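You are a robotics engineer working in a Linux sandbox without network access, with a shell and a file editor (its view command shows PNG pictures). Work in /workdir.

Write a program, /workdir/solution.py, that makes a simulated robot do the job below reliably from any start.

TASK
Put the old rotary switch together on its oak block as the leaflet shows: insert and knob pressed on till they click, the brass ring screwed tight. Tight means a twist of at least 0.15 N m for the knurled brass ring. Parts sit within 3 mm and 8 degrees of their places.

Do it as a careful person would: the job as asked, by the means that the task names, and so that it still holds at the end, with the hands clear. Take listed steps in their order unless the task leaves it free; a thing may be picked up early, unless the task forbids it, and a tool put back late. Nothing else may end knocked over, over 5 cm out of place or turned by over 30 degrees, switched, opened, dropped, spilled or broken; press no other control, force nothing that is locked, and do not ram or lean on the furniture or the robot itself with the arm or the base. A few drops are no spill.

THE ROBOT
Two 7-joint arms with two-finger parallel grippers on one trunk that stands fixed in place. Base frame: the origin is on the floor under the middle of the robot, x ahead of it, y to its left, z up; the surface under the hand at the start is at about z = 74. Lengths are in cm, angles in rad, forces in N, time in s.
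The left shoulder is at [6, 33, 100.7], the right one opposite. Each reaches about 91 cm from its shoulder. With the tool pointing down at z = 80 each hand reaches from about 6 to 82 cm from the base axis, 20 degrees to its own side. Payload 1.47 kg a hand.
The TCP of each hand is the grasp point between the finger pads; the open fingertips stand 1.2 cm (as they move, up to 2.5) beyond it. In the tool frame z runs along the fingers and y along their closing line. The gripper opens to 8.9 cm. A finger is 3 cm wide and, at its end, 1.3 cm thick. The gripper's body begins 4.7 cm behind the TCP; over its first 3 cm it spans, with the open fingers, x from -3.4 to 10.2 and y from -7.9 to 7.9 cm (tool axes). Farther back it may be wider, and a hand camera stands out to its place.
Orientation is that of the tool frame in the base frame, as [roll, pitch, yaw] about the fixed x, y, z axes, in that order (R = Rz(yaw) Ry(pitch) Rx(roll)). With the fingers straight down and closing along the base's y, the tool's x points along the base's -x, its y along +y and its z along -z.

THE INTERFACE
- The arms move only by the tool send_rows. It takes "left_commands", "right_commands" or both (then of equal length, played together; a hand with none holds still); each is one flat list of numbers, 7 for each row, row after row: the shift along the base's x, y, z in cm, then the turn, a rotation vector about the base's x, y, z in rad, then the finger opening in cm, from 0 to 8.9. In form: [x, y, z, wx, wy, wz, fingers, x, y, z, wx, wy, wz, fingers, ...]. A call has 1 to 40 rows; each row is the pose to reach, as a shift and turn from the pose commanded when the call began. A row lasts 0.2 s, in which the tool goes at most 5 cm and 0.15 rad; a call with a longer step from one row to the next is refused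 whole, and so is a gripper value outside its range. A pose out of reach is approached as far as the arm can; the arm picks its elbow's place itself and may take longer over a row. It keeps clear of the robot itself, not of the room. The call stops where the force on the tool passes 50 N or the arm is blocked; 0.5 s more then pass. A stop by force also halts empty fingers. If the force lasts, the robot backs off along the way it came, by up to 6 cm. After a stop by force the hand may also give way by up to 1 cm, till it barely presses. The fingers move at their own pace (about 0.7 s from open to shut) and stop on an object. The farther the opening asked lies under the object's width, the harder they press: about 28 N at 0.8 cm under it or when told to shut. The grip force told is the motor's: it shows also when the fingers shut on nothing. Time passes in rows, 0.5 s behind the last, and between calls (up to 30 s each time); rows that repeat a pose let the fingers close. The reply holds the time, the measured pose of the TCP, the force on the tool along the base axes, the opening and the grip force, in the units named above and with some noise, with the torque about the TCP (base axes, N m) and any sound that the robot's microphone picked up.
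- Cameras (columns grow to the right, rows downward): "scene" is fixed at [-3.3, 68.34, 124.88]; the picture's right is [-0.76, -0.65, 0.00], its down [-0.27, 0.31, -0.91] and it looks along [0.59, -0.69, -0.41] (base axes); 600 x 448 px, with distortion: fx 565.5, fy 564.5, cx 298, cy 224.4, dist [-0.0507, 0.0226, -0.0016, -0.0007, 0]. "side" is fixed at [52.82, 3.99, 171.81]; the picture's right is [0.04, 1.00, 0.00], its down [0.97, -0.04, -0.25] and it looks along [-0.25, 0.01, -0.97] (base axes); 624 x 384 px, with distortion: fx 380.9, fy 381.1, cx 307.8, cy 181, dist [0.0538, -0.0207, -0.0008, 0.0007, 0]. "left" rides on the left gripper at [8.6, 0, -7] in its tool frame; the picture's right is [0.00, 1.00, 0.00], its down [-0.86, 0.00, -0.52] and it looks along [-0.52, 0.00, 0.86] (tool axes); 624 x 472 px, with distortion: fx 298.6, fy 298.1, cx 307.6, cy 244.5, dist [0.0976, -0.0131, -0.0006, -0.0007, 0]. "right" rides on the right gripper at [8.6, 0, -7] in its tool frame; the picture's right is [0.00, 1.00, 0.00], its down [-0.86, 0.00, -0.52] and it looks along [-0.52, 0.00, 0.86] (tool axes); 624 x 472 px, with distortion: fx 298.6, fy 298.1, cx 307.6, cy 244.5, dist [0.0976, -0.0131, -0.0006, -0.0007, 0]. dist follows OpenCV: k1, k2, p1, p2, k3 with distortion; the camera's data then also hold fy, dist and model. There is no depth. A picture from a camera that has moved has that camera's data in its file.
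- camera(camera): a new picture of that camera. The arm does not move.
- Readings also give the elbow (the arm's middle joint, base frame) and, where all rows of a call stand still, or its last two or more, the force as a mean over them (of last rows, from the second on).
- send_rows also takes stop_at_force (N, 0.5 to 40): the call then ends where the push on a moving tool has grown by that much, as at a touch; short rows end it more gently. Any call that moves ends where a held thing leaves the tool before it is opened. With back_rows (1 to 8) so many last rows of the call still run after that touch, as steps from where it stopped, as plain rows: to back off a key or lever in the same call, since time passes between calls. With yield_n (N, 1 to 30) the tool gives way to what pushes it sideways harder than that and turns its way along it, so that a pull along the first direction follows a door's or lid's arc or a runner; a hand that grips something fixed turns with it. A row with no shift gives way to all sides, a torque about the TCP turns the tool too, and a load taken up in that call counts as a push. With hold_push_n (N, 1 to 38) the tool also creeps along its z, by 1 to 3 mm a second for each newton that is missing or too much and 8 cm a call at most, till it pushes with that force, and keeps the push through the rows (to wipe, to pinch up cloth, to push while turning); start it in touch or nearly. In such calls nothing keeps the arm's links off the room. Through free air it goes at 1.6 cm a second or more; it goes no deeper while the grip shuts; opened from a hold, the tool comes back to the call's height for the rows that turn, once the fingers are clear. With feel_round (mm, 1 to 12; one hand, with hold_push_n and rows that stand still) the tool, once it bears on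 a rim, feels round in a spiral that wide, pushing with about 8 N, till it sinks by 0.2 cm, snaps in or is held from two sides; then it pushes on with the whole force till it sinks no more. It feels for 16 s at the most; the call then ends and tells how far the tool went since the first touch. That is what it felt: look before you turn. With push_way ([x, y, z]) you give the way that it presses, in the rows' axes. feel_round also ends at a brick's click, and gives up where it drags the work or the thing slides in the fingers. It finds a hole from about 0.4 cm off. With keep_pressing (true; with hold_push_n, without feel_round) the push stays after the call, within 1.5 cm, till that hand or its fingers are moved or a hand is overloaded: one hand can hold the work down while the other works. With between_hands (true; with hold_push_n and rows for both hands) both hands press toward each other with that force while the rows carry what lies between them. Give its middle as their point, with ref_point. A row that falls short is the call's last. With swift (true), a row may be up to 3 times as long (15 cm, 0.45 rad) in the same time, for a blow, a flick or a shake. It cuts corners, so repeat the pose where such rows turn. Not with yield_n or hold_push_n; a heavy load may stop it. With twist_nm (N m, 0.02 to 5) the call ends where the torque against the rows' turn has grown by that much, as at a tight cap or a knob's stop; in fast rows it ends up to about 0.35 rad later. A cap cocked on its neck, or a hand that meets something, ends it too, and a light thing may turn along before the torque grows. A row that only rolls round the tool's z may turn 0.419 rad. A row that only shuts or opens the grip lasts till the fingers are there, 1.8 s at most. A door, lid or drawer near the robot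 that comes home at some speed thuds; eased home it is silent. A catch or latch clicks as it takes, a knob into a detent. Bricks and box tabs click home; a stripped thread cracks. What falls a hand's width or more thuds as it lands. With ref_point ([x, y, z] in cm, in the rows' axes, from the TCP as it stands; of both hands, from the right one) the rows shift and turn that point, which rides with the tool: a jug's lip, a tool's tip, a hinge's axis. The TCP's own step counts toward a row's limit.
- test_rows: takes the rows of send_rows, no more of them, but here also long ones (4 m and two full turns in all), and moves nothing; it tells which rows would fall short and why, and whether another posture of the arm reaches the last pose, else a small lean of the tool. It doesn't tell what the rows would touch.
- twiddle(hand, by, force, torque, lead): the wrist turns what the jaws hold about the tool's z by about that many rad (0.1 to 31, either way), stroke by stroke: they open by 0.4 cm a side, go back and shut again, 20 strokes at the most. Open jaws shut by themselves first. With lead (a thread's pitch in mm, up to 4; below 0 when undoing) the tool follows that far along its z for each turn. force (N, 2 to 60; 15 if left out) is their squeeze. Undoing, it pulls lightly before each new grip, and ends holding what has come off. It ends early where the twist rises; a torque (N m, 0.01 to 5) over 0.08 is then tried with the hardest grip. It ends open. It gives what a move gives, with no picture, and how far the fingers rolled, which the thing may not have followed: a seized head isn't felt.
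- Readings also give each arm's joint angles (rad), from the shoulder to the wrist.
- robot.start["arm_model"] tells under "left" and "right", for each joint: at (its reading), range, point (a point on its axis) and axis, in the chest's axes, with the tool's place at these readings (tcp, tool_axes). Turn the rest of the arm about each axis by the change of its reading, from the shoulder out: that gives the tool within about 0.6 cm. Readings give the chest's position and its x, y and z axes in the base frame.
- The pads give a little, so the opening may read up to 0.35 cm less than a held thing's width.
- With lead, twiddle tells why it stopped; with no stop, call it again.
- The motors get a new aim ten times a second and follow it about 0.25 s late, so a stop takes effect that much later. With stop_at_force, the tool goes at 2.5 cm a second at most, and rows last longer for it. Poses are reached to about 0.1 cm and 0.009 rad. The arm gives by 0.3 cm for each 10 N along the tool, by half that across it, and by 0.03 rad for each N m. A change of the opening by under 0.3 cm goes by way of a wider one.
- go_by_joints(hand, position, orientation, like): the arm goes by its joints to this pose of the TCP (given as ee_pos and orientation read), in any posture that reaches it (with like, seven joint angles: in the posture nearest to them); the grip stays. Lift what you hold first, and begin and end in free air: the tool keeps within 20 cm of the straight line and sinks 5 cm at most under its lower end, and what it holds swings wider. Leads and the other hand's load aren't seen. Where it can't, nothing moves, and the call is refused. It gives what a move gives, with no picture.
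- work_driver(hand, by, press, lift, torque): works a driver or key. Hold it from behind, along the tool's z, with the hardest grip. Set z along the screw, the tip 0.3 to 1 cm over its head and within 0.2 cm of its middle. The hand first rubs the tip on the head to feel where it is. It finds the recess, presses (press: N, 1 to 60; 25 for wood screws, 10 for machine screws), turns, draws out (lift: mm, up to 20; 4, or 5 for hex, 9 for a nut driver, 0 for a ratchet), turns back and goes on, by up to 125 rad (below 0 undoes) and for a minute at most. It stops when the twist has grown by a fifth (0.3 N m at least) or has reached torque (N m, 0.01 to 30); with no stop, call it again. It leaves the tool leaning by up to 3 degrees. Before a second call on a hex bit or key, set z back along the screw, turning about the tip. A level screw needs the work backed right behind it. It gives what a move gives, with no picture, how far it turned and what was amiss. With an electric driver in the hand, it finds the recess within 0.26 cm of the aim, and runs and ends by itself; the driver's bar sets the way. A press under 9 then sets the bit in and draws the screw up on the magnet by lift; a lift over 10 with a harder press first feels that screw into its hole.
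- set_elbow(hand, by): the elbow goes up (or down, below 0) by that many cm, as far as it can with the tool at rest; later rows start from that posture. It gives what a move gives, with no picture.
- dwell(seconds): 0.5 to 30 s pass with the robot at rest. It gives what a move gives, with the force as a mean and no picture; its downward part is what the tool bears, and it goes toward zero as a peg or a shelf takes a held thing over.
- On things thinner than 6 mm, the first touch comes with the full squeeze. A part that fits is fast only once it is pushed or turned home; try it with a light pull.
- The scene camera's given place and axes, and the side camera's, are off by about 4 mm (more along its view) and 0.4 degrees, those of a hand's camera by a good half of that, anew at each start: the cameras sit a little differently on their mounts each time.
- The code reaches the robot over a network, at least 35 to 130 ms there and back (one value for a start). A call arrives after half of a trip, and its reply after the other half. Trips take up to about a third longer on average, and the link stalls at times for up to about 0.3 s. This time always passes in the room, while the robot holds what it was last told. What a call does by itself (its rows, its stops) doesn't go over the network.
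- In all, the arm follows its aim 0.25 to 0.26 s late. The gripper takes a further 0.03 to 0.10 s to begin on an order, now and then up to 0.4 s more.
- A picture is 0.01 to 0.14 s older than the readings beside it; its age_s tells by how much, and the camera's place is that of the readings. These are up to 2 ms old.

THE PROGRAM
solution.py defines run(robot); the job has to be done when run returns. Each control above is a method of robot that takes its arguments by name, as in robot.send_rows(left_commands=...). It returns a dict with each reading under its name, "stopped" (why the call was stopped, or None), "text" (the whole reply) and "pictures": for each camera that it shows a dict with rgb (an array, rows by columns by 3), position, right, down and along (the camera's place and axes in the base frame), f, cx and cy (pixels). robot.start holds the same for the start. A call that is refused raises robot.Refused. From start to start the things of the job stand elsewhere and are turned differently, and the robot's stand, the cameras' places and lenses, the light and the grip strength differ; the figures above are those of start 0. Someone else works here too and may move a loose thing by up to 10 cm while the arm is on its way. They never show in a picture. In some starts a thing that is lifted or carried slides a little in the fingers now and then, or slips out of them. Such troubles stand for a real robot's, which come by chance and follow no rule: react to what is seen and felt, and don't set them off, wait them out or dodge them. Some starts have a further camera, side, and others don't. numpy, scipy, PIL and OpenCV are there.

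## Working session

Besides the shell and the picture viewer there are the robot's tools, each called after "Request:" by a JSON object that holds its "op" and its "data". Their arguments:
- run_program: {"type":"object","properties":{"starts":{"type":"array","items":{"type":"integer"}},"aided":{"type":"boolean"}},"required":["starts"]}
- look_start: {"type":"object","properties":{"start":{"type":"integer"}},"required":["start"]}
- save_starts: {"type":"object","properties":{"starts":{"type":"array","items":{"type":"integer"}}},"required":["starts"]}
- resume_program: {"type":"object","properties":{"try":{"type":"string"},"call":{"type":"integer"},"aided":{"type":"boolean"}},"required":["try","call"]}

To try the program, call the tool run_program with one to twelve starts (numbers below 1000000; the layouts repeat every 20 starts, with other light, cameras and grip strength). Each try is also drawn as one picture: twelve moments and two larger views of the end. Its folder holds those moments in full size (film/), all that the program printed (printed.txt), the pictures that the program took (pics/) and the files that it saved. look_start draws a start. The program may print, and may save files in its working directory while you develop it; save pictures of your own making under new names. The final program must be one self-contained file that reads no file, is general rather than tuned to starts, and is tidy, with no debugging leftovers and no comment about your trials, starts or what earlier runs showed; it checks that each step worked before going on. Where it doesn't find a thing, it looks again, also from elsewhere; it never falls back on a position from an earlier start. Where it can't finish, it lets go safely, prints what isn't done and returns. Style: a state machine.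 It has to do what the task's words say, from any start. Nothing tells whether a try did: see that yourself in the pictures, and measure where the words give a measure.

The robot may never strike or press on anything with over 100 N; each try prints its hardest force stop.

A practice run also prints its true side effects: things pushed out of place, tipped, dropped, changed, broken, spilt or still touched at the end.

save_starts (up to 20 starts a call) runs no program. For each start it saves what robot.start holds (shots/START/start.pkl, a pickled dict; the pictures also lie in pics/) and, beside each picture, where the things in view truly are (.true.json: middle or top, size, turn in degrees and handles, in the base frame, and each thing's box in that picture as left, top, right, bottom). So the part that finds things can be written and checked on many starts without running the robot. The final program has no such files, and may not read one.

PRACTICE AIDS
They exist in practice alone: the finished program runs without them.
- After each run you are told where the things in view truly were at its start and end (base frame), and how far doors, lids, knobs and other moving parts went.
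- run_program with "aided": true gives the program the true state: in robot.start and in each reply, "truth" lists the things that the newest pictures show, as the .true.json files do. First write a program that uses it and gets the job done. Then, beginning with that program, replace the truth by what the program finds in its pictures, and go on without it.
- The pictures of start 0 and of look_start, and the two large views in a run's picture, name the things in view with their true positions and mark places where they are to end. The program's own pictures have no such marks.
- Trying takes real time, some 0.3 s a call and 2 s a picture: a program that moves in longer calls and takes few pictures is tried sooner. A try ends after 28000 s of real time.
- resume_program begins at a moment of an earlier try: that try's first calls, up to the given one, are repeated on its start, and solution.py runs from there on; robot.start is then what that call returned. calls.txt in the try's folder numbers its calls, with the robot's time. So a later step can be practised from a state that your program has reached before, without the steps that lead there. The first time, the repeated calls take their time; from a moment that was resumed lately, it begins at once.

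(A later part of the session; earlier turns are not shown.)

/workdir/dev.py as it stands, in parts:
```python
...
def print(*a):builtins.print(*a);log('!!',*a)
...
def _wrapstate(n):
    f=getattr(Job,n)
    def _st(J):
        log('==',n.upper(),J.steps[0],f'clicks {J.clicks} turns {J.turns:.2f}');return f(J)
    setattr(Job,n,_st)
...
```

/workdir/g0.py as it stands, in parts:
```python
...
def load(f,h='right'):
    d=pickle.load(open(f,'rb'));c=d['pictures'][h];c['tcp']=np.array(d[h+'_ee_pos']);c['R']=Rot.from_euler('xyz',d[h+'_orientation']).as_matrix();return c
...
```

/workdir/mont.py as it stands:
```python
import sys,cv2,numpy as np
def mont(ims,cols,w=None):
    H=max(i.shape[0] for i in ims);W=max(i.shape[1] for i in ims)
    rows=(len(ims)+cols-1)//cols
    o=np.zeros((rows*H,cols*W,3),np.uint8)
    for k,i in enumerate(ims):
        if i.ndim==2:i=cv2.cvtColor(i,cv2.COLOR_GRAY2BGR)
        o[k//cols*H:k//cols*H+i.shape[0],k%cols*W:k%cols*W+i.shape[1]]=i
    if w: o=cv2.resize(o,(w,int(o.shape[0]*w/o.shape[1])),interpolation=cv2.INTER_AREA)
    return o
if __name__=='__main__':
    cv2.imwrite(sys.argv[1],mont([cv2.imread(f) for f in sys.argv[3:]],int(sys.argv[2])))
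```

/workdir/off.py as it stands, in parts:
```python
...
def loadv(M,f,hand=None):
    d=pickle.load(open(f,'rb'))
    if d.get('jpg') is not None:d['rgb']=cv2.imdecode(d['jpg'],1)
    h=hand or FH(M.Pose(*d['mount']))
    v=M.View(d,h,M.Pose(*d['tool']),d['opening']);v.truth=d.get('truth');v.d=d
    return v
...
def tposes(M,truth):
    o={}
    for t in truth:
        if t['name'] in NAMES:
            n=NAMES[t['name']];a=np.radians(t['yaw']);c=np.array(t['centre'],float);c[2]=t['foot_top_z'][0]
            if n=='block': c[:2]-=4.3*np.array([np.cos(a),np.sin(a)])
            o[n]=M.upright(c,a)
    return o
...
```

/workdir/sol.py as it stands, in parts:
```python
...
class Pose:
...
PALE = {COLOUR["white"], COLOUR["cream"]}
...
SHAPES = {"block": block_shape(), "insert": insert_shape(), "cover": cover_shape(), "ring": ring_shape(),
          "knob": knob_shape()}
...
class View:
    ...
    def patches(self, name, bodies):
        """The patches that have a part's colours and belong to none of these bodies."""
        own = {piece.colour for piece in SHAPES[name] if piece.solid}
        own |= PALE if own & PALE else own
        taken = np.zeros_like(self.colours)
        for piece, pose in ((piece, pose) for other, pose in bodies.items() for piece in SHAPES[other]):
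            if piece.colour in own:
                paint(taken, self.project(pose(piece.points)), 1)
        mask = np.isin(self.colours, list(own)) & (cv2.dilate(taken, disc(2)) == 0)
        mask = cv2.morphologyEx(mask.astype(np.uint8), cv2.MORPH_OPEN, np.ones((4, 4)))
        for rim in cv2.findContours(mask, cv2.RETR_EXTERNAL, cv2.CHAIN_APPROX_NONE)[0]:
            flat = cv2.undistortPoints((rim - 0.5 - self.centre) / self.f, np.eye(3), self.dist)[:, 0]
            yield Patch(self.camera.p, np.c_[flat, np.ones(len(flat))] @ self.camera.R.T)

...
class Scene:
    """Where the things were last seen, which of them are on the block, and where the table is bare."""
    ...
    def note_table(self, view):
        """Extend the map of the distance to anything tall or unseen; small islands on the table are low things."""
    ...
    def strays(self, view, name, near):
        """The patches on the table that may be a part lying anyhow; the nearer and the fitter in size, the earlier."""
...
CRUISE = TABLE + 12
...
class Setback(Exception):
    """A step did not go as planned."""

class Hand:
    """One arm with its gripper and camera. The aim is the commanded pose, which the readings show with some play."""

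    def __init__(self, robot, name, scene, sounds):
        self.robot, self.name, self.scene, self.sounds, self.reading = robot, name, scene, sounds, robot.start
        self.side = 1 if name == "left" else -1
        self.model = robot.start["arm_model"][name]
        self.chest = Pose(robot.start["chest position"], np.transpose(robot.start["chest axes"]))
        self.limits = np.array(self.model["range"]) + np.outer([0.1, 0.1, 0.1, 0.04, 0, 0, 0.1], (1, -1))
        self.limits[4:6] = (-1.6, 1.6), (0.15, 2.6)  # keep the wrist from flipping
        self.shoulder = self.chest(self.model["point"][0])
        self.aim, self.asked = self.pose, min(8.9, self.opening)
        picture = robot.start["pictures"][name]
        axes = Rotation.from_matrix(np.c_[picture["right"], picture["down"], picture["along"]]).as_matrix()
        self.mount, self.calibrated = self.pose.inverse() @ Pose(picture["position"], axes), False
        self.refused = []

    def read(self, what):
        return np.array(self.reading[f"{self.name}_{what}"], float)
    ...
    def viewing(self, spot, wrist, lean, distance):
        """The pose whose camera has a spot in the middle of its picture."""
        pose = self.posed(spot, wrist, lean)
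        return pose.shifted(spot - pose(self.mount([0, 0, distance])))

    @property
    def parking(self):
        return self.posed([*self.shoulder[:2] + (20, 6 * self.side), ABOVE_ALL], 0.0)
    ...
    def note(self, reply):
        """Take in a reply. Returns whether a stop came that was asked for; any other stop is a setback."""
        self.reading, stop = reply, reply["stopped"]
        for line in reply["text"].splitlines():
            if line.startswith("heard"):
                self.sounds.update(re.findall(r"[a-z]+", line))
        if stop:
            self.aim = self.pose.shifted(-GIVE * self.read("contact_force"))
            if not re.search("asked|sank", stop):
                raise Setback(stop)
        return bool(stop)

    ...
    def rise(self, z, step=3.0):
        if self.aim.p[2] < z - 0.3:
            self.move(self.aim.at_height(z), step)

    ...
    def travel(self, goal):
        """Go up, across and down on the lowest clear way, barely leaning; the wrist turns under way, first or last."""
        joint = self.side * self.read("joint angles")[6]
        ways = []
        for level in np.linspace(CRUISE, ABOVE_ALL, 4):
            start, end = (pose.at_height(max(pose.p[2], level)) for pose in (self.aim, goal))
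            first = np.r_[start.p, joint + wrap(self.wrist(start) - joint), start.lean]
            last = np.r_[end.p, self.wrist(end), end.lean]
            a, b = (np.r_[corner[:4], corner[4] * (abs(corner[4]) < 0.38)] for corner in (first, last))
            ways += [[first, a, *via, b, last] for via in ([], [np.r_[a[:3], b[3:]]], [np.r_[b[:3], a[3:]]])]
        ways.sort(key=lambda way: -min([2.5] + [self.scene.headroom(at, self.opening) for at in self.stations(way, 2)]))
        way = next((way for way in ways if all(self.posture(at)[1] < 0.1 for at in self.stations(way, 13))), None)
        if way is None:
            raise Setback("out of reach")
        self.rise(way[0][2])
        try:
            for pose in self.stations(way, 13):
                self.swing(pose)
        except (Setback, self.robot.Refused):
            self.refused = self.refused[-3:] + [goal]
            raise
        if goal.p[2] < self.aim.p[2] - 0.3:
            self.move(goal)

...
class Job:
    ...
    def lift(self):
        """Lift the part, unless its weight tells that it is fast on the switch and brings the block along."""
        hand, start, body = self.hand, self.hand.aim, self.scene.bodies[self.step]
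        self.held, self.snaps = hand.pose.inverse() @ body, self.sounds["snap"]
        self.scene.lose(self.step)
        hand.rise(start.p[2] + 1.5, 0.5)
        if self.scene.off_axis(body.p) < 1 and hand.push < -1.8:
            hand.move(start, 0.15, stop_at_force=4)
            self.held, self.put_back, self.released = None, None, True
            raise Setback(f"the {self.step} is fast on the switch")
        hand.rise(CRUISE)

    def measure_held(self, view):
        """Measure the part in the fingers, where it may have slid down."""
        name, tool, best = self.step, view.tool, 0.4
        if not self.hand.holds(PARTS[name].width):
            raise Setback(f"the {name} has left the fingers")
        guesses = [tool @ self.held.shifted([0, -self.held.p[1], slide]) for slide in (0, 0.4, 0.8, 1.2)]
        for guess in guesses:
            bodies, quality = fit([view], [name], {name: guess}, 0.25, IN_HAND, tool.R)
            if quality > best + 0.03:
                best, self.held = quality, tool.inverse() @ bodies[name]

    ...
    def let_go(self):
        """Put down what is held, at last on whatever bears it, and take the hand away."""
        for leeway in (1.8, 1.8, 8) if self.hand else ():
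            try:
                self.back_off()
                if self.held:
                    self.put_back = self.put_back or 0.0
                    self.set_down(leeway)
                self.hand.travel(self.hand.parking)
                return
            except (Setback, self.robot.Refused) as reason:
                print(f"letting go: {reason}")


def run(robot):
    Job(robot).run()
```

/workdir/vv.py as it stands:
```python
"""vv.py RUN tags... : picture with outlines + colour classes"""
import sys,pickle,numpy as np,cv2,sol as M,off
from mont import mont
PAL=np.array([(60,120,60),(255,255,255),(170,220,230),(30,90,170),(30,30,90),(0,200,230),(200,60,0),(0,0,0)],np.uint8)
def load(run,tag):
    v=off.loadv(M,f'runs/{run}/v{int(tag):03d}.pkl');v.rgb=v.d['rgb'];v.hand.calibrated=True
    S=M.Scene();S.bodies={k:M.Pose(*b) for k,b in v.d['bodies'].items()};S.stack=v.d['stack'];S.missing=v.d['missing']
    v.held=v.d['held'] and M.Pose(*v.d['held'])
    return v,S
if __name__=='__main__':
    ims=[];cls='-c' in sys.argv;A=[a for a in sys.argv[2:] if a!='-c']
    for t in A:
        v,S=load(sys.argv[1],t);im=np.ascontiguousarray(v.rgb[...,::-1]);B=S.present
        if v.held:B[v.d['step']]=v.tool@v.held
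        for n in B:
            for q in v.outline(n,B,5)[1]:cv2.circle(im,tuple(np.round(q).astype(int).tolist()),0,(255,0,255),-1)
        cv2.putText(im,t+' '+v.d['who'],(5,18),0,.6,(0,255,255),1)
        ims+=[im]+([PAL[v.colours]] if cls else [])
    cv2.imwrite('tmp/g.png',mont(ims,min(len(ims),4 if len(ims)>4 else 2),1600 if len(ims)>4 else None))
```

```bash
cd /workdir && sed -i 's/    def _st(J):/    def _st(J,*a):/; s/;return f(J)$/;return f(J,*a)/' dev.py && grep -n "_st(" dev.py; n=$(grep -n "== LOCATE knob" runs/073_start435/log.txt | head -1 | cut -d: -f1); tail -n +$n runs/073_start435/log.txt | grep -v -E "FIT search_anyhow|look_round|swing<travel.* g0 " | cut -c1-260 | sed 's/ E\[[^]]*\]//; s/ block=[^ ]* [^ ]* [^ ]*//' | head -150
```

```text
61:    def _st(J,*a):
== LOCATE knob clicks 1 turns 6.25
== GRASP knob clicks 1 turns 6.25
  [472] l grip<grasp [47.4, 22.34, 86.03] y144 F[-0.8, -0.2, -0.3] Tz-0.02 o2.97 g0 j-0.4 knob=[35.4, -12.1, 74.0]/-101/0 
  LOOK v071 sight<grasp
  SEE search knob True [1.0] <[35.39, -12.02, 74.0] 79.5>  err=[-0.01, 0.08, -0.0]/1
  [480] l move<grasp [35.36, -11.99, 82.99] y-101 F[-0.2, 0.5, 0.4] Tz0.01 o2.97 g0 j2.4 knob=[35.4, -12.1, 74.0]/-101/0 
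  LOOK v072 sight<grasp
  SEE search knob True [0.98] <[35.38, -12.04, 74.0] 79.1>  err=[-0.02, 0.06, -0.0]/0
  [484] l move<grasp [35.44, -12.08, 77.44] y-101 F[0.1, 0.0, -0.1] Tz0.05 o2.97 g0 j2.4 knob=[35.4, -12.1, 74.0]/-101/0 inhand=[-0.02, -0.03, 3.44] 
  LOOK v073 grasp<<module>
  SEE follow knob True [0.97] <[35.39, -12.06, 74.0] 79.1>  err=[-0.01, 0.04, -0.0]/0
  [485] l grip<grasp [35.45, -12.08, 77.46] y-101 F[-0.7, 0.1, 0.8] Tz-0.03 o1.02 g28 j2.4 knob=[35.5, -12.1, 74.0]/-101/0 inhand=[0.0, 0.06, 3.46] 
  [487] l move<rise [35.41, -12.04, 79.01] y-101 F[-0.4, -0.8, -0.2] Tz-0.02 o1.02 g28 j2.4 knob=[35.4, -12.0, 75.6]/-101/0 inhand=[0.05, -0.01, 3.41] 
  [489] l move<rise [35.31, -12.15, 86.04] y-101 F[-0.1, -0.1, -0.1] Tz-0.02 o1.02 g28 j2.4 knob=[35.3, -12.1, 82.6]/-101/0 inhand=[0.06, -0.01, 3.44] 
== LOCATE knob clicks 1 turns 6.25
== ALIGN knob clicks 1 turns 6.25
  [491] l swing<travel [38.26, -3.48, 86.17] y-161 F[-0.4, 0.1, 0.4] Tz0.02 o1.02 g28 j1.2 knob=[38.3, -3.5, 82.7]/-161/0 inhand=[0.04, 0.04, 3.47] 
  [494] l swing<travel [41.22, 5.17, 86.31] y142 F[-0.3, 0.7, 0.2] Tz0.01 o0.15 g3 j0.0 knob=[41.2, 5.1, 74.2]/141/0 | heard: thud
  [495] l swing<travel [41.39, 5.46, 86.32] y139 F[0.2, 0.9, 0.7] Tz0.04 o0.0 g23 j-0.0 knob=[41.2, 5.1, 74.0]/141/0 | stopped (left hand): the held thing left the tool
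!! knob: stopped (left hand): the held thing left the tool; the commanded pose is now the measured one
== RECOVER knob clicks 1 turns 6.25
  [496] l grip<back_off [41.35, 5.43, 86.32] y139 F[0.7, 0.6, -0.6] Tz0.01 o1.51 g0 j-0.0 knob=[41.2, 5.1, 74.0]/141/0 
  [497] l move<rise [41.32, 5.4, 87.04] y139 F[-0.4, 0.4, -0.4] Tz-0.02 o1.51 g0 j-0.0 knob=[41.2, 5.1, 74.0]/141/0 
== LOCATE knob clicks 1 turns 6.25
  LOOK v074 find<locate
  [524] l move<travel [45.41, 7.77, 85.66] y-149 F[-0.5, 0.0, -0.2] Tz0.01 o8.89 g0 j0.9 knob=[41.2, 5.1, 74.0]/141/0 
  [526] l move<rise [45.49, 7.76, 85.94] y-149 F[-0.6, 0.0, 1.2] Tz0.01 o8.89 g0 j0.9 knob=[41.2, 5.1, 74.0]/141/0 
  SEE search_anyhow knob True [0.99, 0.65, 0.63] <[41.16, 5.09, 74.0] 142.0>  err=[-0.04, -0.01, 0.0]/1
== GRASP knob clicks 1 turns 6.25
  [535] l grip<grasp [41.48, 3.01, 86.58] y90 F[0.0, 0.1, -0.1] Tz0.0 o2.97 g0 j-0.9 knob=[41.2, 5.1, 74.0]/141/0 
  LOOK v080 sight<grasp
  SEE search knob True [0.98] <[41.21, 5.08, 74.0] 141.8>  err=[0.01, -0.02, -0.0]/1
  [539] l move<grasp [41.13, 5.06, 82.93] y142 F[-0.5, 0.4, 0.9] Tz0.04 o2.97 g0 j0.0 knob=[41.2, 5.1, 74.0]/141/0 
  LOOK v081 sight<grasp
  SEE search knob True [0.99] <[41.18, 5.09, 74.0] 141.7>  err=[-0.02, -0.01, -0.0]/1
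  [543] l move<grasp [41.26, 5.09, 77.43] y142 F[0.1, -1.3, 0.2] Tz0.01 o2.97 g0 j0.0 knob=[41.2, 5.1, 74.0]/141/0 inhand=[-0.05, 0.03, 3.43] 
  LOOK v082 grasp<<module>
  SEE follow knob True [0.93] <[41.17, 5.04, 74.0] 141.7>  err=[-0.03, -0.06, -0.0]/1
  [545] l grip<grasp [41.26, 5.09, 77.45] y142 F[0.5, 0.4, 0.1] Tz-0.03 o0.98 g28 j0.0 knob=[41.2, 5.2, 74.0]/142/0 inhand=[-0.12, -0.04, 3.45] 
  [546] l move<rise [41.25, 5.12, 79.06] y142 F[0.0, 0.3, -0.2] Tz0.0 o0.98 g28 j0.0 knob=[41.2, 5.2, 75.6]/142/0 inhand=[-0.1, -0.03, 3.46] 
  [548] l move<rise [41.35, 5.09, 85.97] y142 F[0.2, -0.3, 0.3] Tz-0.02 o0.0 g22 j0.0 knob=[44.7, -5.5, 73.6]/-109/70 
== LOCATE knob clicks 1 turns 6.25
== ALIGN knob clicks 1 turns 6.25
  [549] l swing<travel [41.33, 5.09, 85.94] y142 F[-0.5, 1.5, -0.6] Tz-0.02 o0.0 g22 j0.0 knob=[45.6, -3.1, 74.0]/-110/0 | stopped (left hand): the held thing left the tool
!! knob: stopped (left hand): the held thing left the tool; the commanded pose is now the measured one
== RECOVER knob clicks 1 turns 6.25
  [550] l grip<back_off [41.33, 5.09, 85.95] y142 F[0.8, 0.1, -0.3] Tz0.01 o1.48 g0 j0.0 knob=[45.6, -3.1, 74.0]/-110/0 
  [552] l move<rise [41.32, 5.1, 87.06] y142 F[0.2, -0.6, -0.9] Tz-0.03 o1.48 g0 j0.0 knob=[45.6, -3.1, 74.0]/-110/0 
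== LOCATE knob clicks 1 turns 6.25
  LOOK v083 find<locate
  LOOK v084 find<locate
  LOOK v085 find<locate
  [595] r move<travel [49.9, -4.63, 85.52] y149 F[0.6, -0.1, -0.2] Tz0.0 o8.89 g0 j0.9 knob=[45.6, -3.1, 74.0]/-110/0 
  [598] r move<rise [49.91, -4.61, 85.94] y149 F[0.5, 0.0, -0.3] Tz0.01 o8.89 g0 j0.9 knob=[45.6, -3.1, 74.0]/-110/0 
  SEE search_anyhow knob True [0.97, 0.97, 0.97] <[45.61, -3.14, 74.0] -110.0>  err=[0.01, -0.04, 0.0]/0
== GRASP knob clicks 1 turns 6.25
  [611] l grip<grasp [26.01, 38.97, 104.98] y-163 F[0.1, 0.0, 0.2] Tz0.0 o2.98 g0 j0.0 knob=[45.6, -3.1, 74.0]/-110/0 
  LOOK v091 sight<grasp
  SEE search knob True [1.0] <[45.62, -3.12, 74.0] -109.6>  err=[0.02, -0.02, -0.0]/0
  [620] l move<grasp [45.66, -3.21, 82.92] y-109 F[-0.3, 0.0, -0.1] Tz0.06 o2.98 g0 j2.0 knob=[45.6, -3.1, 74.0]/-110/0 
  LOOK v092 sight<grasp
  SEE search knob True [0.99] <[45.61, -3.09, 74.0] -109.5>  err=[0.01, 0.01, -0.0]/0
  [624] l move<grasp [45.7, -3.06, 77.57] y-109 F[-0.4, -0.2, 0.2] Tz0.03 o2.98 g0 j2.0 knob=[45.6, -3.1, 74.0]/-110/0 inhand=[-0.07, -0.09, 3.57] 
  LOOK v093 grasp<<module>
  SEE follow knob True [0.99] <[45.61, -3.14, 74.0] -109.6>  err=[0.01, -0.04, -0.0]/0
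  [626] l grip<grasp [45.71, -3.06, 77.58] y-109 F[-0.2, -0.5, 0.2] Tz-0.02 o1.01 g28 j2.0 knob=[45.7, -3.1, 74.0]/-110/0 inhand=[-0.04, -0.0, 3.58] 
  [628] l move<rise [45.64, -3.1, 79.0] y-109 F[-0.3, 0.5, 0.0] Tz-0.01 o1.01 g28 j2.0 knob=[45.6, -3.2, 75.4]/-109/0 inhand=[-0.11, -0.01, 3.6] 
  [629] l move<rise [45.62, -3.06, 86.1] y-109 F[-0.6, 0.5, 0.9] Tz0.05 o1.01 g28 j2.0 knob=[45.6, -3.1, 82.5]/-109/0 inhand=[-0.04, -0.01, 3.6] 
== LOCATE knob clicks 1 turns 6.25
== ALIGN knob clicks 1 turns 6.25
!! knob: out of reach
== RECOVER knob clicks 1 turns 6.25
  [630] l move<rise [45.61, -3.09, 87.05] y-109 F[0.3, -0.3, -0.3] Tz0.0 o1.01 g28 j2.0 knob=[45.6, -3.2, 83.5]/-109/0 inhand=[-0.11, 0.02, 3.55] 
== LOCATE knob clicks 1 turns 6.25
== ALIGN knob clicks 1 turns 6.25
!! knob: out of reach
== RECOVER knob clicks 1 turns 6.25
== LOCATE knob clicks 1 turns 6.25
== ALIGN knob clicks 1 turns 6.25
!! knob: out of reach
== RECOVER knob clicks 1 turns 6.25
== LOCATE knob clicks 1 turns 6.25
== SET_DOWN knob clicks 1 turns 6.25
  [635] l swing<travel [45.78, -3.58, 86.66] y156 F[1.0, 0.9, 0.9] Tz0.0 o0.0 g22 j0.3 knob=[45.6, -3.3, 74.0]/-146/0 | heard: thud stopped (left hand): the held thing left the tool
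!! knob: stopped (left hand): the held thing left the tool; the commanded pose is now the measured one
== RECOVER knob clicks 1 turns 6.25
  [636] l grip<back_off [45.67, -3.5, 86.68] y156 F[-0.9, 0.1, 1.0] Tz0.01 o1.47 g0 j0.3 knob=[45.6, -3.3, 74.0]/-146/0 
  [637] l move<rise [45.74, -3.57, 86.99] y156 F[-0.5, -0.5, 0.3] Tz0.02 o1.47 g0 j0.3 knob=[45.6, -3.3, 74.0]/-146/0 
== LOCATE knob clicks 1 turns 6.25
  LOOK v094 find<locate
  [669] l move<travel [50.02, -0.91, 85.68] y-154 F[0.3, -0.4, -0.4] Tz-0.01 o8.88 g0 j0.9 knob=[45.6, -3.3, 74.0]/-146/0 
  [671] l move<rise [50.0, -0.9, 85.93] y-154 F[-0.4, -0.1, -0.3] Tz0.0 o8.88 g0 j0.9 knob=[45.6, -3.3, 74.0]/-146/0 
  SEE search_anyhow knob True [0.96, 0.9, 0.55] <[45.63, -3.33, 74.0] 34.3>  err=[0.03, -0.03, 0.0]/0
== GRASP knob clicks 1 turns 6.25
  [679] l grip<grasp [45.8, -5.37, 86.53] y86 F[0.8, -0.4, 1.3] Tz0.03 o2.97 g0 j-0.9 knob=[45.6, -3.3, 74.0]/-146/0 
  LOOK v100 sight<grasp
  SEE search knob True [1.0] <[45.65, -3.29, 74.0] 34.6>  err=[0.05, 0.01, -0.0]/1
  [686] l move<grasp [45.73, -3.2, 82.99] y-145 F[0.2, 0.4, 0.3] Tz-0.01 o2.97 g0 j1.3 knob=[45.6, -3.3, 74.0]/-146/0 
  LOOK v101 sight<grasp
  SEE search knob True [0.99] <[45.66, -3.35, 74.0] 34.5>  err=[0.06, -0.05, -0.0]/1
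  [690] l move<grasp [45.61, -3.41, 77.53] y-145 F[0.3, -0.4, 0.4] Tz0.02 o2.97 g0 j1.3 knob=[45.6, -3.3, 74.0]/-146/0 inhand=[0.06, -0.09, 3.53] 
  LOOK v102 grasp<<module>
  SEE follow knob True [0.97] <[45.66, -3.33, 74.0] 34.1>  err=[0.06, -0.03, -0.0]/0
  [691] l grip<grasp [45.62, -3.42, 77.54] y-146 F[0.5, 0.5, 0.0] Tz0.04 o1.0 g28 j1.3 knob=[45.7, -3.4, 74.0]/-146/0 inhand=[0.08, 0.03, 3.54] 
  [693] l move<rise [45.64, -3.38, 79.0] y-146 F[-0.3, -1.0, 0.3] Tz0.0 o1.0 g28 j1.3 knob=[45.7, -3.4, 75.4]/-146/0 inhand=[0.05, 0.05, 3.6] 
  [695] l move<rise [45.66, -3.37, 85.98] y-146 F[-0.2, 0.5, 0.5] Tz0.03 o1.0 g28 j1.3 knob=[45.7, -3.3, 82.4]/-146/0 inhand=[0.08, -0.04, 3.58] 
== LOCATE knob clicks 1 turns 6.25
== ALIGN knob clicks 1 turns 6.25
!! knob: out of reach
== RECOVER knob clicks 1 turns 6.25
  [696] l move<rise [45.64, -3.41, 86.89] y-146 F[0.5, 0.4, 0.2] Tz0.02 o1.0 g28 j1.3 knob=[45.7, -3.4, 83.3]/-146/0 inhand=[0.06, 0.02, 3.59] 
== LOCATE knob clicks 1 turns 6.25
== ALIGN knob clicks 1 turns 6.25
!! knob: out of reach
== RECOVER knob clicks 1 turns 6.25
== LOCATE knob clicks 1 turns 6.25
== SET_DOWN knob clicks 1 turns 6.25
  [700] l swing<travel [45.83, -3.68, 86.43] y138 F[0.1, 0.8, 0.4] Tz-0.02 o1.0 g27 j0.0 knob=[45.9, -3.7, 82.9]/138/0 inhand=[0.08, -0.03, 3.53] 
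  [702] l swing<travel [46.02, -4.02, 85.95] y63 F[-0.2, -0.4, 0.3] Tz-0.03 o1.0 g28 j-1.3 knob=[46.0, -4.1, 82.4]/63/0 inhand=[0.08, -0.02, 3.55] 
  [706] l move<set_down [45.97, -4.08, 80.14] y63 F[0.2, -0.7, -0.7] Tz-0.03 o0.0 g23 j-1.3 knob=[45.9, -4.1, 74.0]/63/0 inhand=[0.05, 0.06, 6.14] | stopped in row 14 (left hand): the held thing left the tool
!! knob: stopped in row 14 (left hand): the held thing left the tool; the commanded pose is now the measured one
== RECOVER knob clicks 1 turns 6.25
  [707] l grip<back_off [45.97, -4.08, 80.14] y63 F[0.1, -0.1, 0.9] Tz-0.01 o1.49 g0 j-1.3 knob=[45.9, -4.1, 74.0]/63/0 inhand=[0.05, 0.06, 6.14] 
  [709] l move<rise [46.15, -4.19, 86.94] y63 F[0.4, -0.1, 0.4] Tz-0.02 o1.49 g0 j-1.3 knob=[45.9, -4.1, 74.0]/63/0 
== LOCATE knob clicks 1 turns 6.25
  LOOK v103 find<locate
  [744] l move<travel [50.31, -1.67, 85.66] y-154 F[-0.4, 0.1, -0.4] Tz0.01 o8.86 g0 j0.9 knob=[45.9, -4.1, 74.0]/63/0 
  [745] l move<rise [50.32, -1.68, 86.03] y-154 F[0.2, 0.4, 0.4] Tz0.01 o8.86 g0 j0.9 knob=[45.9, -4.1, 74.0]/63/0 
  SEE search_anyhow knob True [0.99, 0.82, 0.58] <[45.89, -4.08, 74.0] -116.7>  err=[-0.01, 0.02, 0.0]/0
== GRASP knob clicks 1 turns 6.25
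  [755] l grip<grasp [46.09, -6.09, 86.49] y86 F[-0.7, -1.0, 0.4] Tz0.01 o2.97 g0 j-0.9 knob=[45.9, -4.1, 74.0]/63/0 
  LOOK v109 sight<grasp
  SEE search knob True [1.0] <[45.9, -4.04, 74.0] -116.6>  err=[-0.0, 0.06, -0.0]/0
  [762] l move<grasp [46.07, -4.11, 82.91] y-117 F[0.4, 0.1, -0.6] Tz0.01 o2.97 g0 j1.8 knob=[45.9, -4.1, 74.0]/63/0 
  LOOK v110 sight<grasp
  SEE search knob True [0.99] <[45.89, -4.06, 74.0] -116.7>  err=[-0.01, 0.04, -0.0]/0
  [765] l move<grasp [45.93, -3.97, 77.55] y-117 F[0.5, -0.1, 0.6] Tz0.0 o2.97 g0 j1.8 knob=[45.9, -4.1, 74.0]/63/0 inhand=[-0.13, 0.03, 3.55] 
  LOOK v111 grasp<<module>
  SEE follow knob True [0.98] <[45.93, -4.05, 74.0] -117.0>  err=[0.03, 0.05, -0.0]/0
  [767] l grip<grasp [45.93, -3.98, 77.56] y-117 F[-0.1, 0.0, -1.1] Tz0.0 o0.98 g28 j1.8 knob=[45.9, -4.1, 74.0]/63/0 inhand=[-0.12, 0.02, 3.56] 
  [768] l move<rise [45.82, -4.02, 78.99] y-117 F[0.1, 0.5, 0.1] Tz0.02 o0.98 g28 j1.9 knob=[45.8, -4.1, 75.4]/63/0 inhand=[-0.08, 0.01, 3.59] 
  [770] l move<rise [45.97, -4.14, 85.92] y-117 F[-0.8, 0.5, -0.3] Tz-0.01 o0.98 g28 j1.9 knob=[45.9, -4.2, 82.4]/63/0 inhand=[-0.09, -0.04, 3.52] 
== LOCATE knob clicks 1 turns 6.25
== ALIGN knob clicks 1 turns 6.25
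!! knob: out of reach
== RECOVER knob clicks 1 turns 6.25
  [771] l move<rise [45.94, -4.08, 86.97] y-117 F[0.4, 0.9, 0.1] Tz0.01 o0.98 g28 j1.9 knob=[45.9, -4.2, 83.4]/63/0 inhand=[-0.13, 0.01, 3.57] 
== LOCATE knob clicks 1 turns 6.25
== ALIGN knob clicks 1 turns 6.25
!! knob: out of reach
```

```bash
cd /workdir && n=$(grep -n "DROP knob" runs/073_start434/log.txt | head -1 | cut -d: -f1); tail -n +$n runs/073_start434/log.txt | grep -E "^==|^!!|SEE|find<locate|sight<|DROP|_s" | cut -c1-220 | head -90
```

```text
DROP knob hover
  [450] r grip<_s [30.31, -39.98, 86.74] y172 F[-0.1, 0.4, 0.4] Tz0.02 o3.01 g0 E[-7, -29, 127] j-0.1 block=[30.55, -40.13, 74.0]/-9/0 knob=[24.2, -15.3, 73.8]/121/146 
  [451] r grip<_s [30.31, -39.98, 86.73] y172 F[0.4, 0.5, 0.4] Tz-0.04 o3.49 g0 E[-7, -29, 127] j-0.1 block=[30.55, -40.13, 74.0]/-9/0 knob=[23.6, -14.3, 74.0]/121/180 
  [453] r _s<<module> [30.31, -39.98, 86.73] y172 F[0.6, 1.2, 0.6] Tz0.01 o3.49 g0 E[-7, -29, 127] j-0.1 block=[30.55, -40.13, 74.0]/-9/0 knob=[23.6, -14.3, 74.0]/121/180 
!! knob: dropped on purpose, hover
== RECOVER knob clicks 1 turns 6.25
== LOCATE knob clicks 1 turns 6.25
  SEE follow block True [0.92] <[30.53, -40.1, 74.0] -8.8>  err=[-0.03, 0.03, 0.0]/0
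  SEE follow block True [0.94] <[30.53, -40.14, 74.0] -8.9>  err=[-0.02, -0.02, 0.0]/0
  SEE follow block True [0.93] <[30.55, -40.13, 74.0] -8.9>  err=[-0.0, -0.01, 0.0]/0
  SEE follow block True [0.9] <[30.54, -40.11, 74.0] -9.0>  err=[-0.02, 0.01, 0.0]/-0
  SEE follow block True [0.92] <[30.55, -40.18, 74.0] -8.9>  err=[-0.0, -0.05, 0.0]/0
  SEE search_stack knob False [0.2, 0.2, 0.16]  
  SEE search_anyhow knob False []  
  LOOK v070 find<locate
  SEE search_anyhow knob False [0.31, 0.31, 0.28]  
  LOOK v075 find<locate
  SEE search_anyhow knob False [0.49, 0.47, 0.47]  
  LOOK v080 find<locate
  LOOK v081 find<locate
  SEE search_anyhow knob False []  
  LOOK v084 find<locate
  SEE search_anyhow knob False [0.24, 0.22, 0.21]  
  SEE search_anyhow knob False [0.26, 0.23]  
  LOOK v095 find<locate
  LOOK v096 find<locate
  LOOK v097 find<locate
  LOOK v098 find<locate
!! knob: it found no way there; nothing moved
== RECOVER knob clicks 1 turns 6.25
== LOCATE knob clicks 1 turns 6.25
  LOOK v099 find<locate
  SEE search_anyhow knob False []  
  LOOK v105 find<locate
  LOOK v106 find<locate
  LOOK v107 find<locate
  SEE search_anyhow knob False []  
  LOOK v113 find<locate
  SEE search_anyhow knob False [0.27, 0.25, 0.23]  
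  SEE search_anyhow knob False [0.26]  
  LOOK v124 find<locate
  SEE search_anyhow knob False [0.51, 0.49, 0.47]  
  LOOK v130 find<locate
  LOOK v131 find<locate
  LOOK v132 find<locate
  SEE search_anyhow knob False [0.26]  
  SEE search_anyhow knob False []  
  LOOK v142 find<locate
  SEE search_anyhow knob False [0.24]  
  LOOK v148 find<locate
  LOOK v149 find<locate
  SEE search_anyhow knob False []  
  LOOK v155 find<locate
  LOOK v156 find<locate
  LOOK v157 find<locate
  LOOK v158 find<locate
  SEE search_anyhow knob False [0.49, 0.48, 0.48]  
  LOOK v164 find<locate
  LOOK v165 find<locate
  LOOK v166 find<locate
  SEE search_anyhow knob False [0.29, 0.25, 0.21]  
  LOOK v172 find<locate
  LOOK v173 find<locate
  LOOK v174 find<locate
  LOOK v175 find<locate
  SEE search_anyhow knob False [0.26, 0.24, 0.21]  
  LOOK v181 find<locate
  LOOK v182 find<locate
  LOOK v183 find<locate
  LOOK v184 find<locate
  LOOK v185 find<locate
  LOOK v186 find<locate
  SEE search_anyhow knob False []  
  LOOK v191 find<locate
  SEE search_anyhow knob False []  
!! knob: the knob is nowhere to be seen
== RECOVER knob clicks 1 turns 6.25
== LOCATE knob clicks 1 turns 6.25
  LOOK v197 find<locate
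  SEE search knob True [0.81, 0.77, 0.76] <[23.9, -12.97, 74.0] 98.6>  err=[0.3, 1.33, 0.0]/-22
== GRASP knob clicks 1 turns 6.25
  LOOK v198 sight<grasp
  SEE search knob False [0.26]  
!! knob: the knob is not in sight
== RECOVER knob clicks 1 turns 6.25
== LOCATE knob clicks 1 turns 6.25
  LOOK v199 find<locate
  SEE search knob True [0.77, 0.73] <[23.43, -13.71, 74.0] 90.8>  err=[-0.17, 0.59, 0.0]/-30
== GRASP knob clicks 1 turns 6.25
  LOOK v200 sight<grasp
```

```bash
cd /workdir && grep -n -A22 "LOOK v075" runs/073_start434/log.txt | cut -c1-170; grep -n -A28 "LOOK v075" runs/073_start434/log.txt | grep -E "FIT|SEE"; python vv.py 073_start434 75 76 77 78 79 125 126 127
```

```text
551:  LOOK v075 find<locate
552-  [544] r swing<travel [33.7, -22.77, 105.1] y114 F[-0.1, 0.9, -0.2] Tz-0.02 o8.9 g0 E[-8, -31, 127] j1.3 block=[30.55, -40.13, 74.0]/-9/0 knob=[23.6, -14.3, 74.0]/12
553-  [546] r swing<travel [29.85, -30.79, 105.04] y142 F[0.6, 0.0, 0.4] Tz0.0 o8.9 g0 E[-12, -30, 124] j0.6 block=[30.55, -40.13, 74.0]/-9/0 knob=[23.6, -14.3, 74.0]/121
554-  [547] r swing<travel [26.01, -39.02, 104.98] y163 F[-0.4, -0.8, -0.7] Tz0.04 o8.9 g0 E[-14, -28, 122] j0.0 block=[30.55, -40.13, 74.0]/-9/0 knob=[23.6, -14.3, 74.0]
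555-  [548] l grip<look_round [25.99, 39.03, 105.06] y-163 F[0.0, 0.0, 0.5] Tz0.01 o8.88 g0 E[-14, 27, 122] j0.0 block=[30.55, -40.13, 74.0]/-9/0 knob=[23.6, -14.3, 74.0]
556-  [551] l swing<travel [33.41, 40.59, 98.89] y148 F[0.1, 0.1, -0.3] Tz-0.04 o8.88 g0 E[-8, 29, 127] j-0.8 block=[30.55, -40.13, 74.0]/-9/0 knob=[23.6, -14.3, 74.0]/12
557-  [553] l swing<travel [40.78, 42.14, 92.71] y101 F[0.5, 0.2, 0.2] Tz-0.02 o8.88 g0 E[2, 31, 130] j-1.7 block=[30.55, -40.13, 74.0]/-9/0 knob=[23.6, -14.3, 74.0]/121/
558-  [554] l swing<travel [48.16, 43.65, 86.54] y53 F[-0.2, 0.7, 0.5] Tz-0.05 o8.88 g0 E[12, 34, 130] j-2.5 block=[30.55, -40.13, 74.0]/-9/0 knob=[23.6, -14.3, 74.0]/121
559-  LOOK v076 look_round<examine
560-  [558] l swing<travel [48.12, 43.71, 86.56] y168 F[-0.4, -0.1, 0.2] Tz-0.06 o8.88 g0 E[9, 34, 130] j-0.6 block=[30.55, -40.13, 74.0]/-9/0 knob=[23.6, -14.3, 74.0]/12
561-  [562] l swing<travel [48.17, 43.68, 86.62] y-78 F[0.1, -0.6, -0.4] Tz0.0 o8.88 g0 E[13, 33, 130] j2.0 block=[30.55, -40.13, 74.0]/-9/0 knob=[23.6, -14.3, 74.0]/121/
562-  [563] l swing<travel [49.85, 44.0, 86.76] y-78 F[-0.7, 0.0, -0.2] Tz0.04 o8.88 g0 E[14, 33, 129] j1.9 block=[30.55, -40.13, 74.0]/-9/0 knob=[23.6, -14.3, 74.0]/121/
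563-  LOOK v077 look_round<examine
564-  [566] l swing<travel [51.21, 42.84, 86.31] y-155 F[-0.1, 1.0, 0.6] Tz0.04 o8.88 g0 E[14, 33, 130] j0.2 block=[30.55, -40.13, 74.0]/-9/0 knob=[23.6, -14.3, 74.0]/121
565-  [568] l swing<travel [52.65, 41.6, 85.98] y127 F[1.1, 0.4, -0.1] Tz-0.01 o8.88 g0 E[18, 32, 128] j-0.9 block=[30.55, -40.13, 74.0]/-9/0 knob=[23.6, -14.3, 74.0]/121
566-  [570] l move<travel [52.59, 41.55, 85.71] y127 F[0.3, -0.5, -0.7] Tz0.01 o8.88 g0 E[18, 32, 128] j-0.9 block=[30.55, -40.13, 74.0]/-9/0 knob=[23.6, -14.3, 74.0]/121
567-  LOOK v078 look_round<examine
568-  [572] l move<rise [52.55, 41.56, 86.04] y127 F[-0.3, 0.6, 0.1] Tz0.02 o8.88 g0 E[18, 32, 128] j-0.9 block=[30.55, -40.13, 74.0]/-9/0 knob=[23.6, -14.3, 74.0]/121/18
569-  [573] l swing<travel [53.1, 43.08, 90.01] y144 F[-0.1, 0.8, 0.7] Tz0.0 o8.88 g0 E[15, 33, 129] j-0.9 block=[30.55, -40.13, 74.0]/-9/0 knob=[23.6, -14.3, 74.0]/121/1
570-  LOOK v079 look_round<examine
571-  FIT search_anyhow knob 0.42 <[49.08, 43.9, 74.62] -2.5> [-0.03  0.29  0.12] 4
572-  FIT search_anyhow knob 0.41 <[49.02, 43.74, 77.28] -1.5> [0.05 0.05 0.05] 4
573-  FIT search_anyhow knob 0.44 <[50.15, 43.84, 76.31] -53.9> [-0.13 -0.04 -0.24] 4
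571-  FIT search_anyhow knob 0.42 <[49.08, 43.9, 74.62] -2.5> [-0.03  0.29  0.12] 4
572-  FIT search_anyhow knob 0.41 <[49.02, 43.74, 77.28] -1.5> [0.05 0.05 0.05] 4
573-  FIT search_anyhow knob 0.44 <[50.15, 43.84, 76.31] -53.9> [-0.13 -0.04 -0.24] 4
574-  FIT search_anyhow knob 0.47 <[50.29, 44.72, 75.11] 47.9> [-0.14  0.02  0.12] 4
575-  FIT search_anyhow knob 0.44 <[48.52, 45.21, 75.94] 108.3> [-0.07 -0.01 -0.21] 4
576-  FIT search_anyhow knob 0.47 <[47.65, 44.04, 76.32] 178.8> [-0.12 -0.15 -0.09] 4
577-  FIT search_anyhow knob 0.47 <[49.68, 44.2, 76.76] 175.2> [-0.13 -0.17  0.01] 4
578-  FIT search_anyhow knob 0.49 <[48.72, 45.37, 75.87] -93.6> [-0.03  0.05  0.9 ] 4
579-  SEE search_anyhow knob False [0.49, 0.47, 0.47]  
```

View /workdir/tmp/g.png

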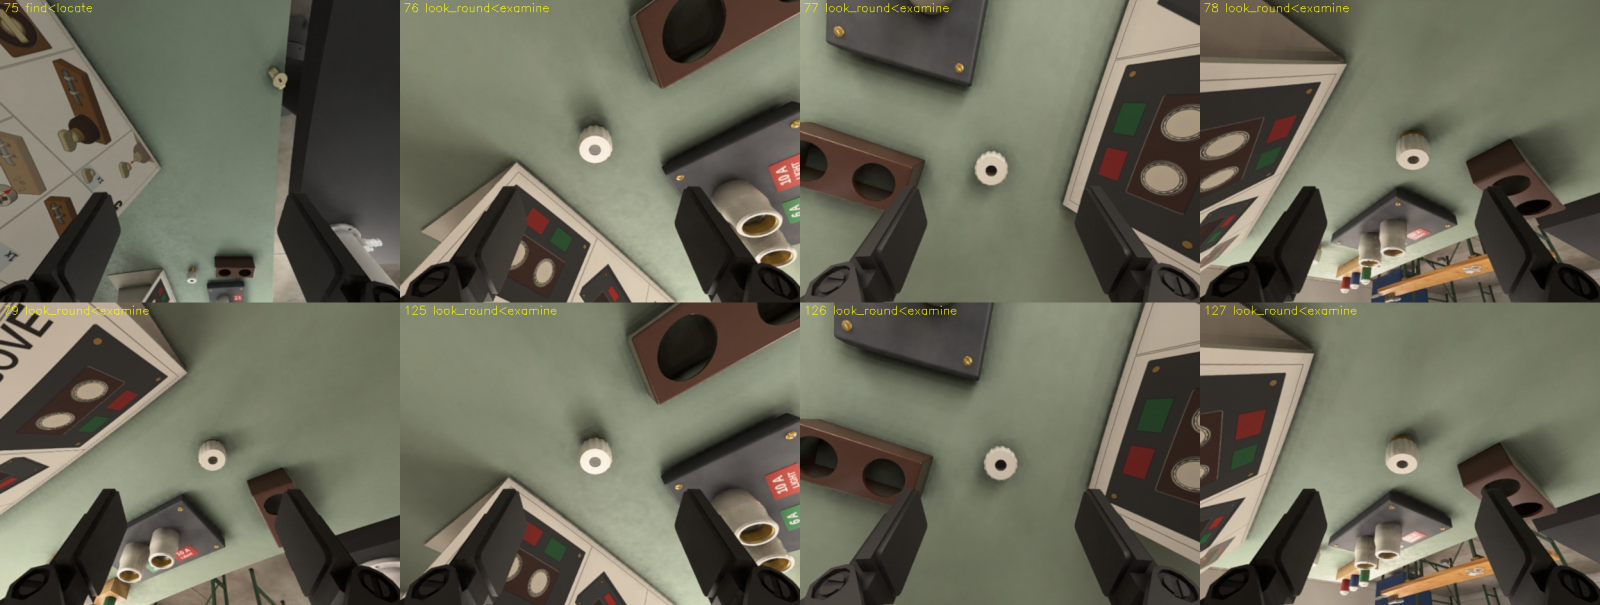

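```bash
cd /workdir && python vv.py 073_start434 75 197 198 199 -c
```

```text
(no output)
```

View /workdir/tmp/g.png

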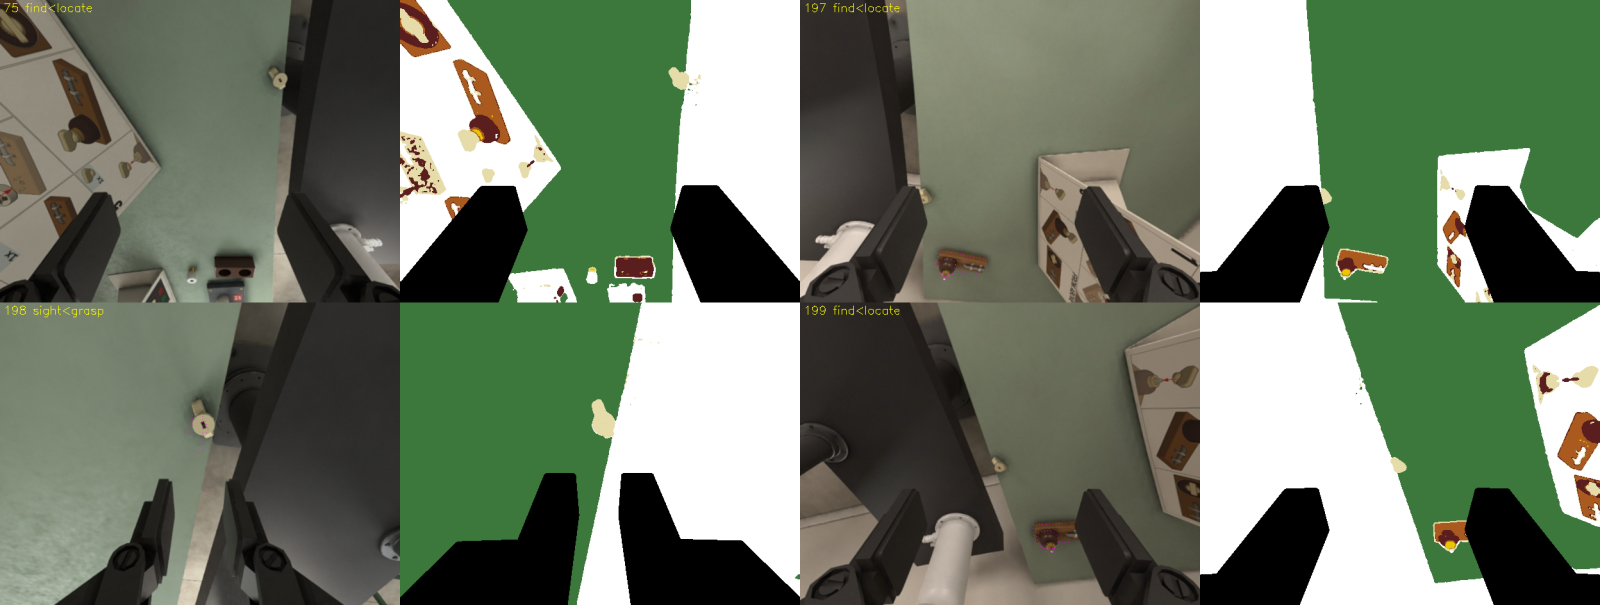

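```bash
cd /workdir && cp sol.py sol_prev.py && python - <<'E'
def sub(f,a,b):
    s=open(f).read();assert s.count(a)==1,(f,a,s.count(a))
    open(f,'w').write(s.replace(a,b))
V='src/b_vision.py';H='src/d_hand.py';J='src/e_job.py'
sub(V,'''        """The patches that have a part's colours and belong to none of these bodies."""
        own = {piece.colour for piece in SHAPES[name] if piece.solid}
        own |= PALE if own & PALE else own
        taken = np.zeros_like(self.colours)
''','''        """The patches that have a part's colours and belong to none of these bodies; specks of a like colour count."""
        own = {piece.colour for piece in SHAPES[name] if piece.solid}
        like = PALE - own if own & PALE else set()
        _, labels, stats, _ = cv2.connectedComponentsWithStats(np.isin(self.colours, list(like)).astype(np.uint8))
        taken = ((labels > 0) & (stats[labels, cv2.CC_STAT_AREA] > 8000)).astype(np.uint8)
        own |= like
''')
sub(H,'''class Hand:
''','''class Slip(Setback):
    """The held part has left the fingers."""


class Hand:
''')
sub(H,'''                raise Setback(stop)
''','''                raise (Slip if "left the tool" in stop else Setback)(stop)
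''')
sub(H,'''        except (Setback, self.robot.Refused):
            self.refused = self.refused[-3:] + [goal]
            raise
''','''        except (Setback, self.robot.Refused) as reason:
            if not isinstance(reason, Slip):
                self.refused = self.refused[-3:] + [goal]
            raise
''')
sub(H,'''                return pose
        raise Setback("out of reach")
''','''                return pose
        self.refused = []
        raise Setback("out of reach")
''')
sub(H,'''        self.refused = []

    def read''','''        self.refused = []  # goals that the arm failed to get to; shunned for as long as there are others

    def read''')
sub(J,'''            raise Setback(f"the {self.step} is fast on the switch")
        hand.rise(CRUISE)
''','''            raise Setback(f"the {self.step} is fast on the switch")
        hand.rise(CRUISE)
        if not hand.holding:
            raise Slip(f"the {self.step} has left the fingers")
''')
sub(J,'''            raise Setback(f"the {name} has left the fingers")''','''            raise Slip(f"the {name} has left the fingers")''')
E
./build.sh; python lint.py
cat > t30.py <<'E'
import sys,glob,pickle,numpy as np,sol as M,sol_prev as P,off
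for run in ('073_start434','073_start435','073_start428','073_start429'):
    S={m:m.Scene() for m in (M,P)};res={m:[0,0,0] for m in (M,P)}
    for f in sorted(glob.glob(f'runs/{run}/v*.pkl')):
        d=pickle.load(open(f,'rb'))
        if not(d['who'].startswith(('survey','find')) or d['who'].startswith('look_round<ex')):continue
        T=off.tposes(M,d['truth'] or []);name=d['step']
        out=[]
        for m in (M,P):
            v=off.loadv(m,f);s=S[m]
            if not d['who'].startswith('look_round'):s.note_table(v)
            if d['who'].startswith('survey') or name not in ('knob','insert') or name not in T:continue
            s.bodies={k:m.Pose(*b) for k,b in d['bodies'].items()};s.stack=d['stack'];s.missing=d['missing']
            ps=s.strays(v,name,s.bodies[name].p);good=[np.linalg.norm((p.place-T[name].p)[:2])<5 for p in ps]
            res[m][0]+=1;res[m][1]+=any(good[:2]);res[m][2]+=len(good)-sum(good)
    print(run,'new',res[M],'old',res[P],flush=True)
E
OMP_NUM_THREADS=1 timeout 500 python t30.py
```

```text
undefined set()
never read {'CHECK'}
long [] lines 1605
073_start434 new [141, 45, np.int64(325)] old [141, 8, np.int64(293)]
073_start435 new [48, 46, np.int64(25)] old [48, 46, np.int64(23)]
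073_start428 new [32, 27, np.int64(11)] old [32, 27, np.int64(12)]
073_start429 new [22, 19, np.int64(17)] old [22, 19, np.int64(17)]
```

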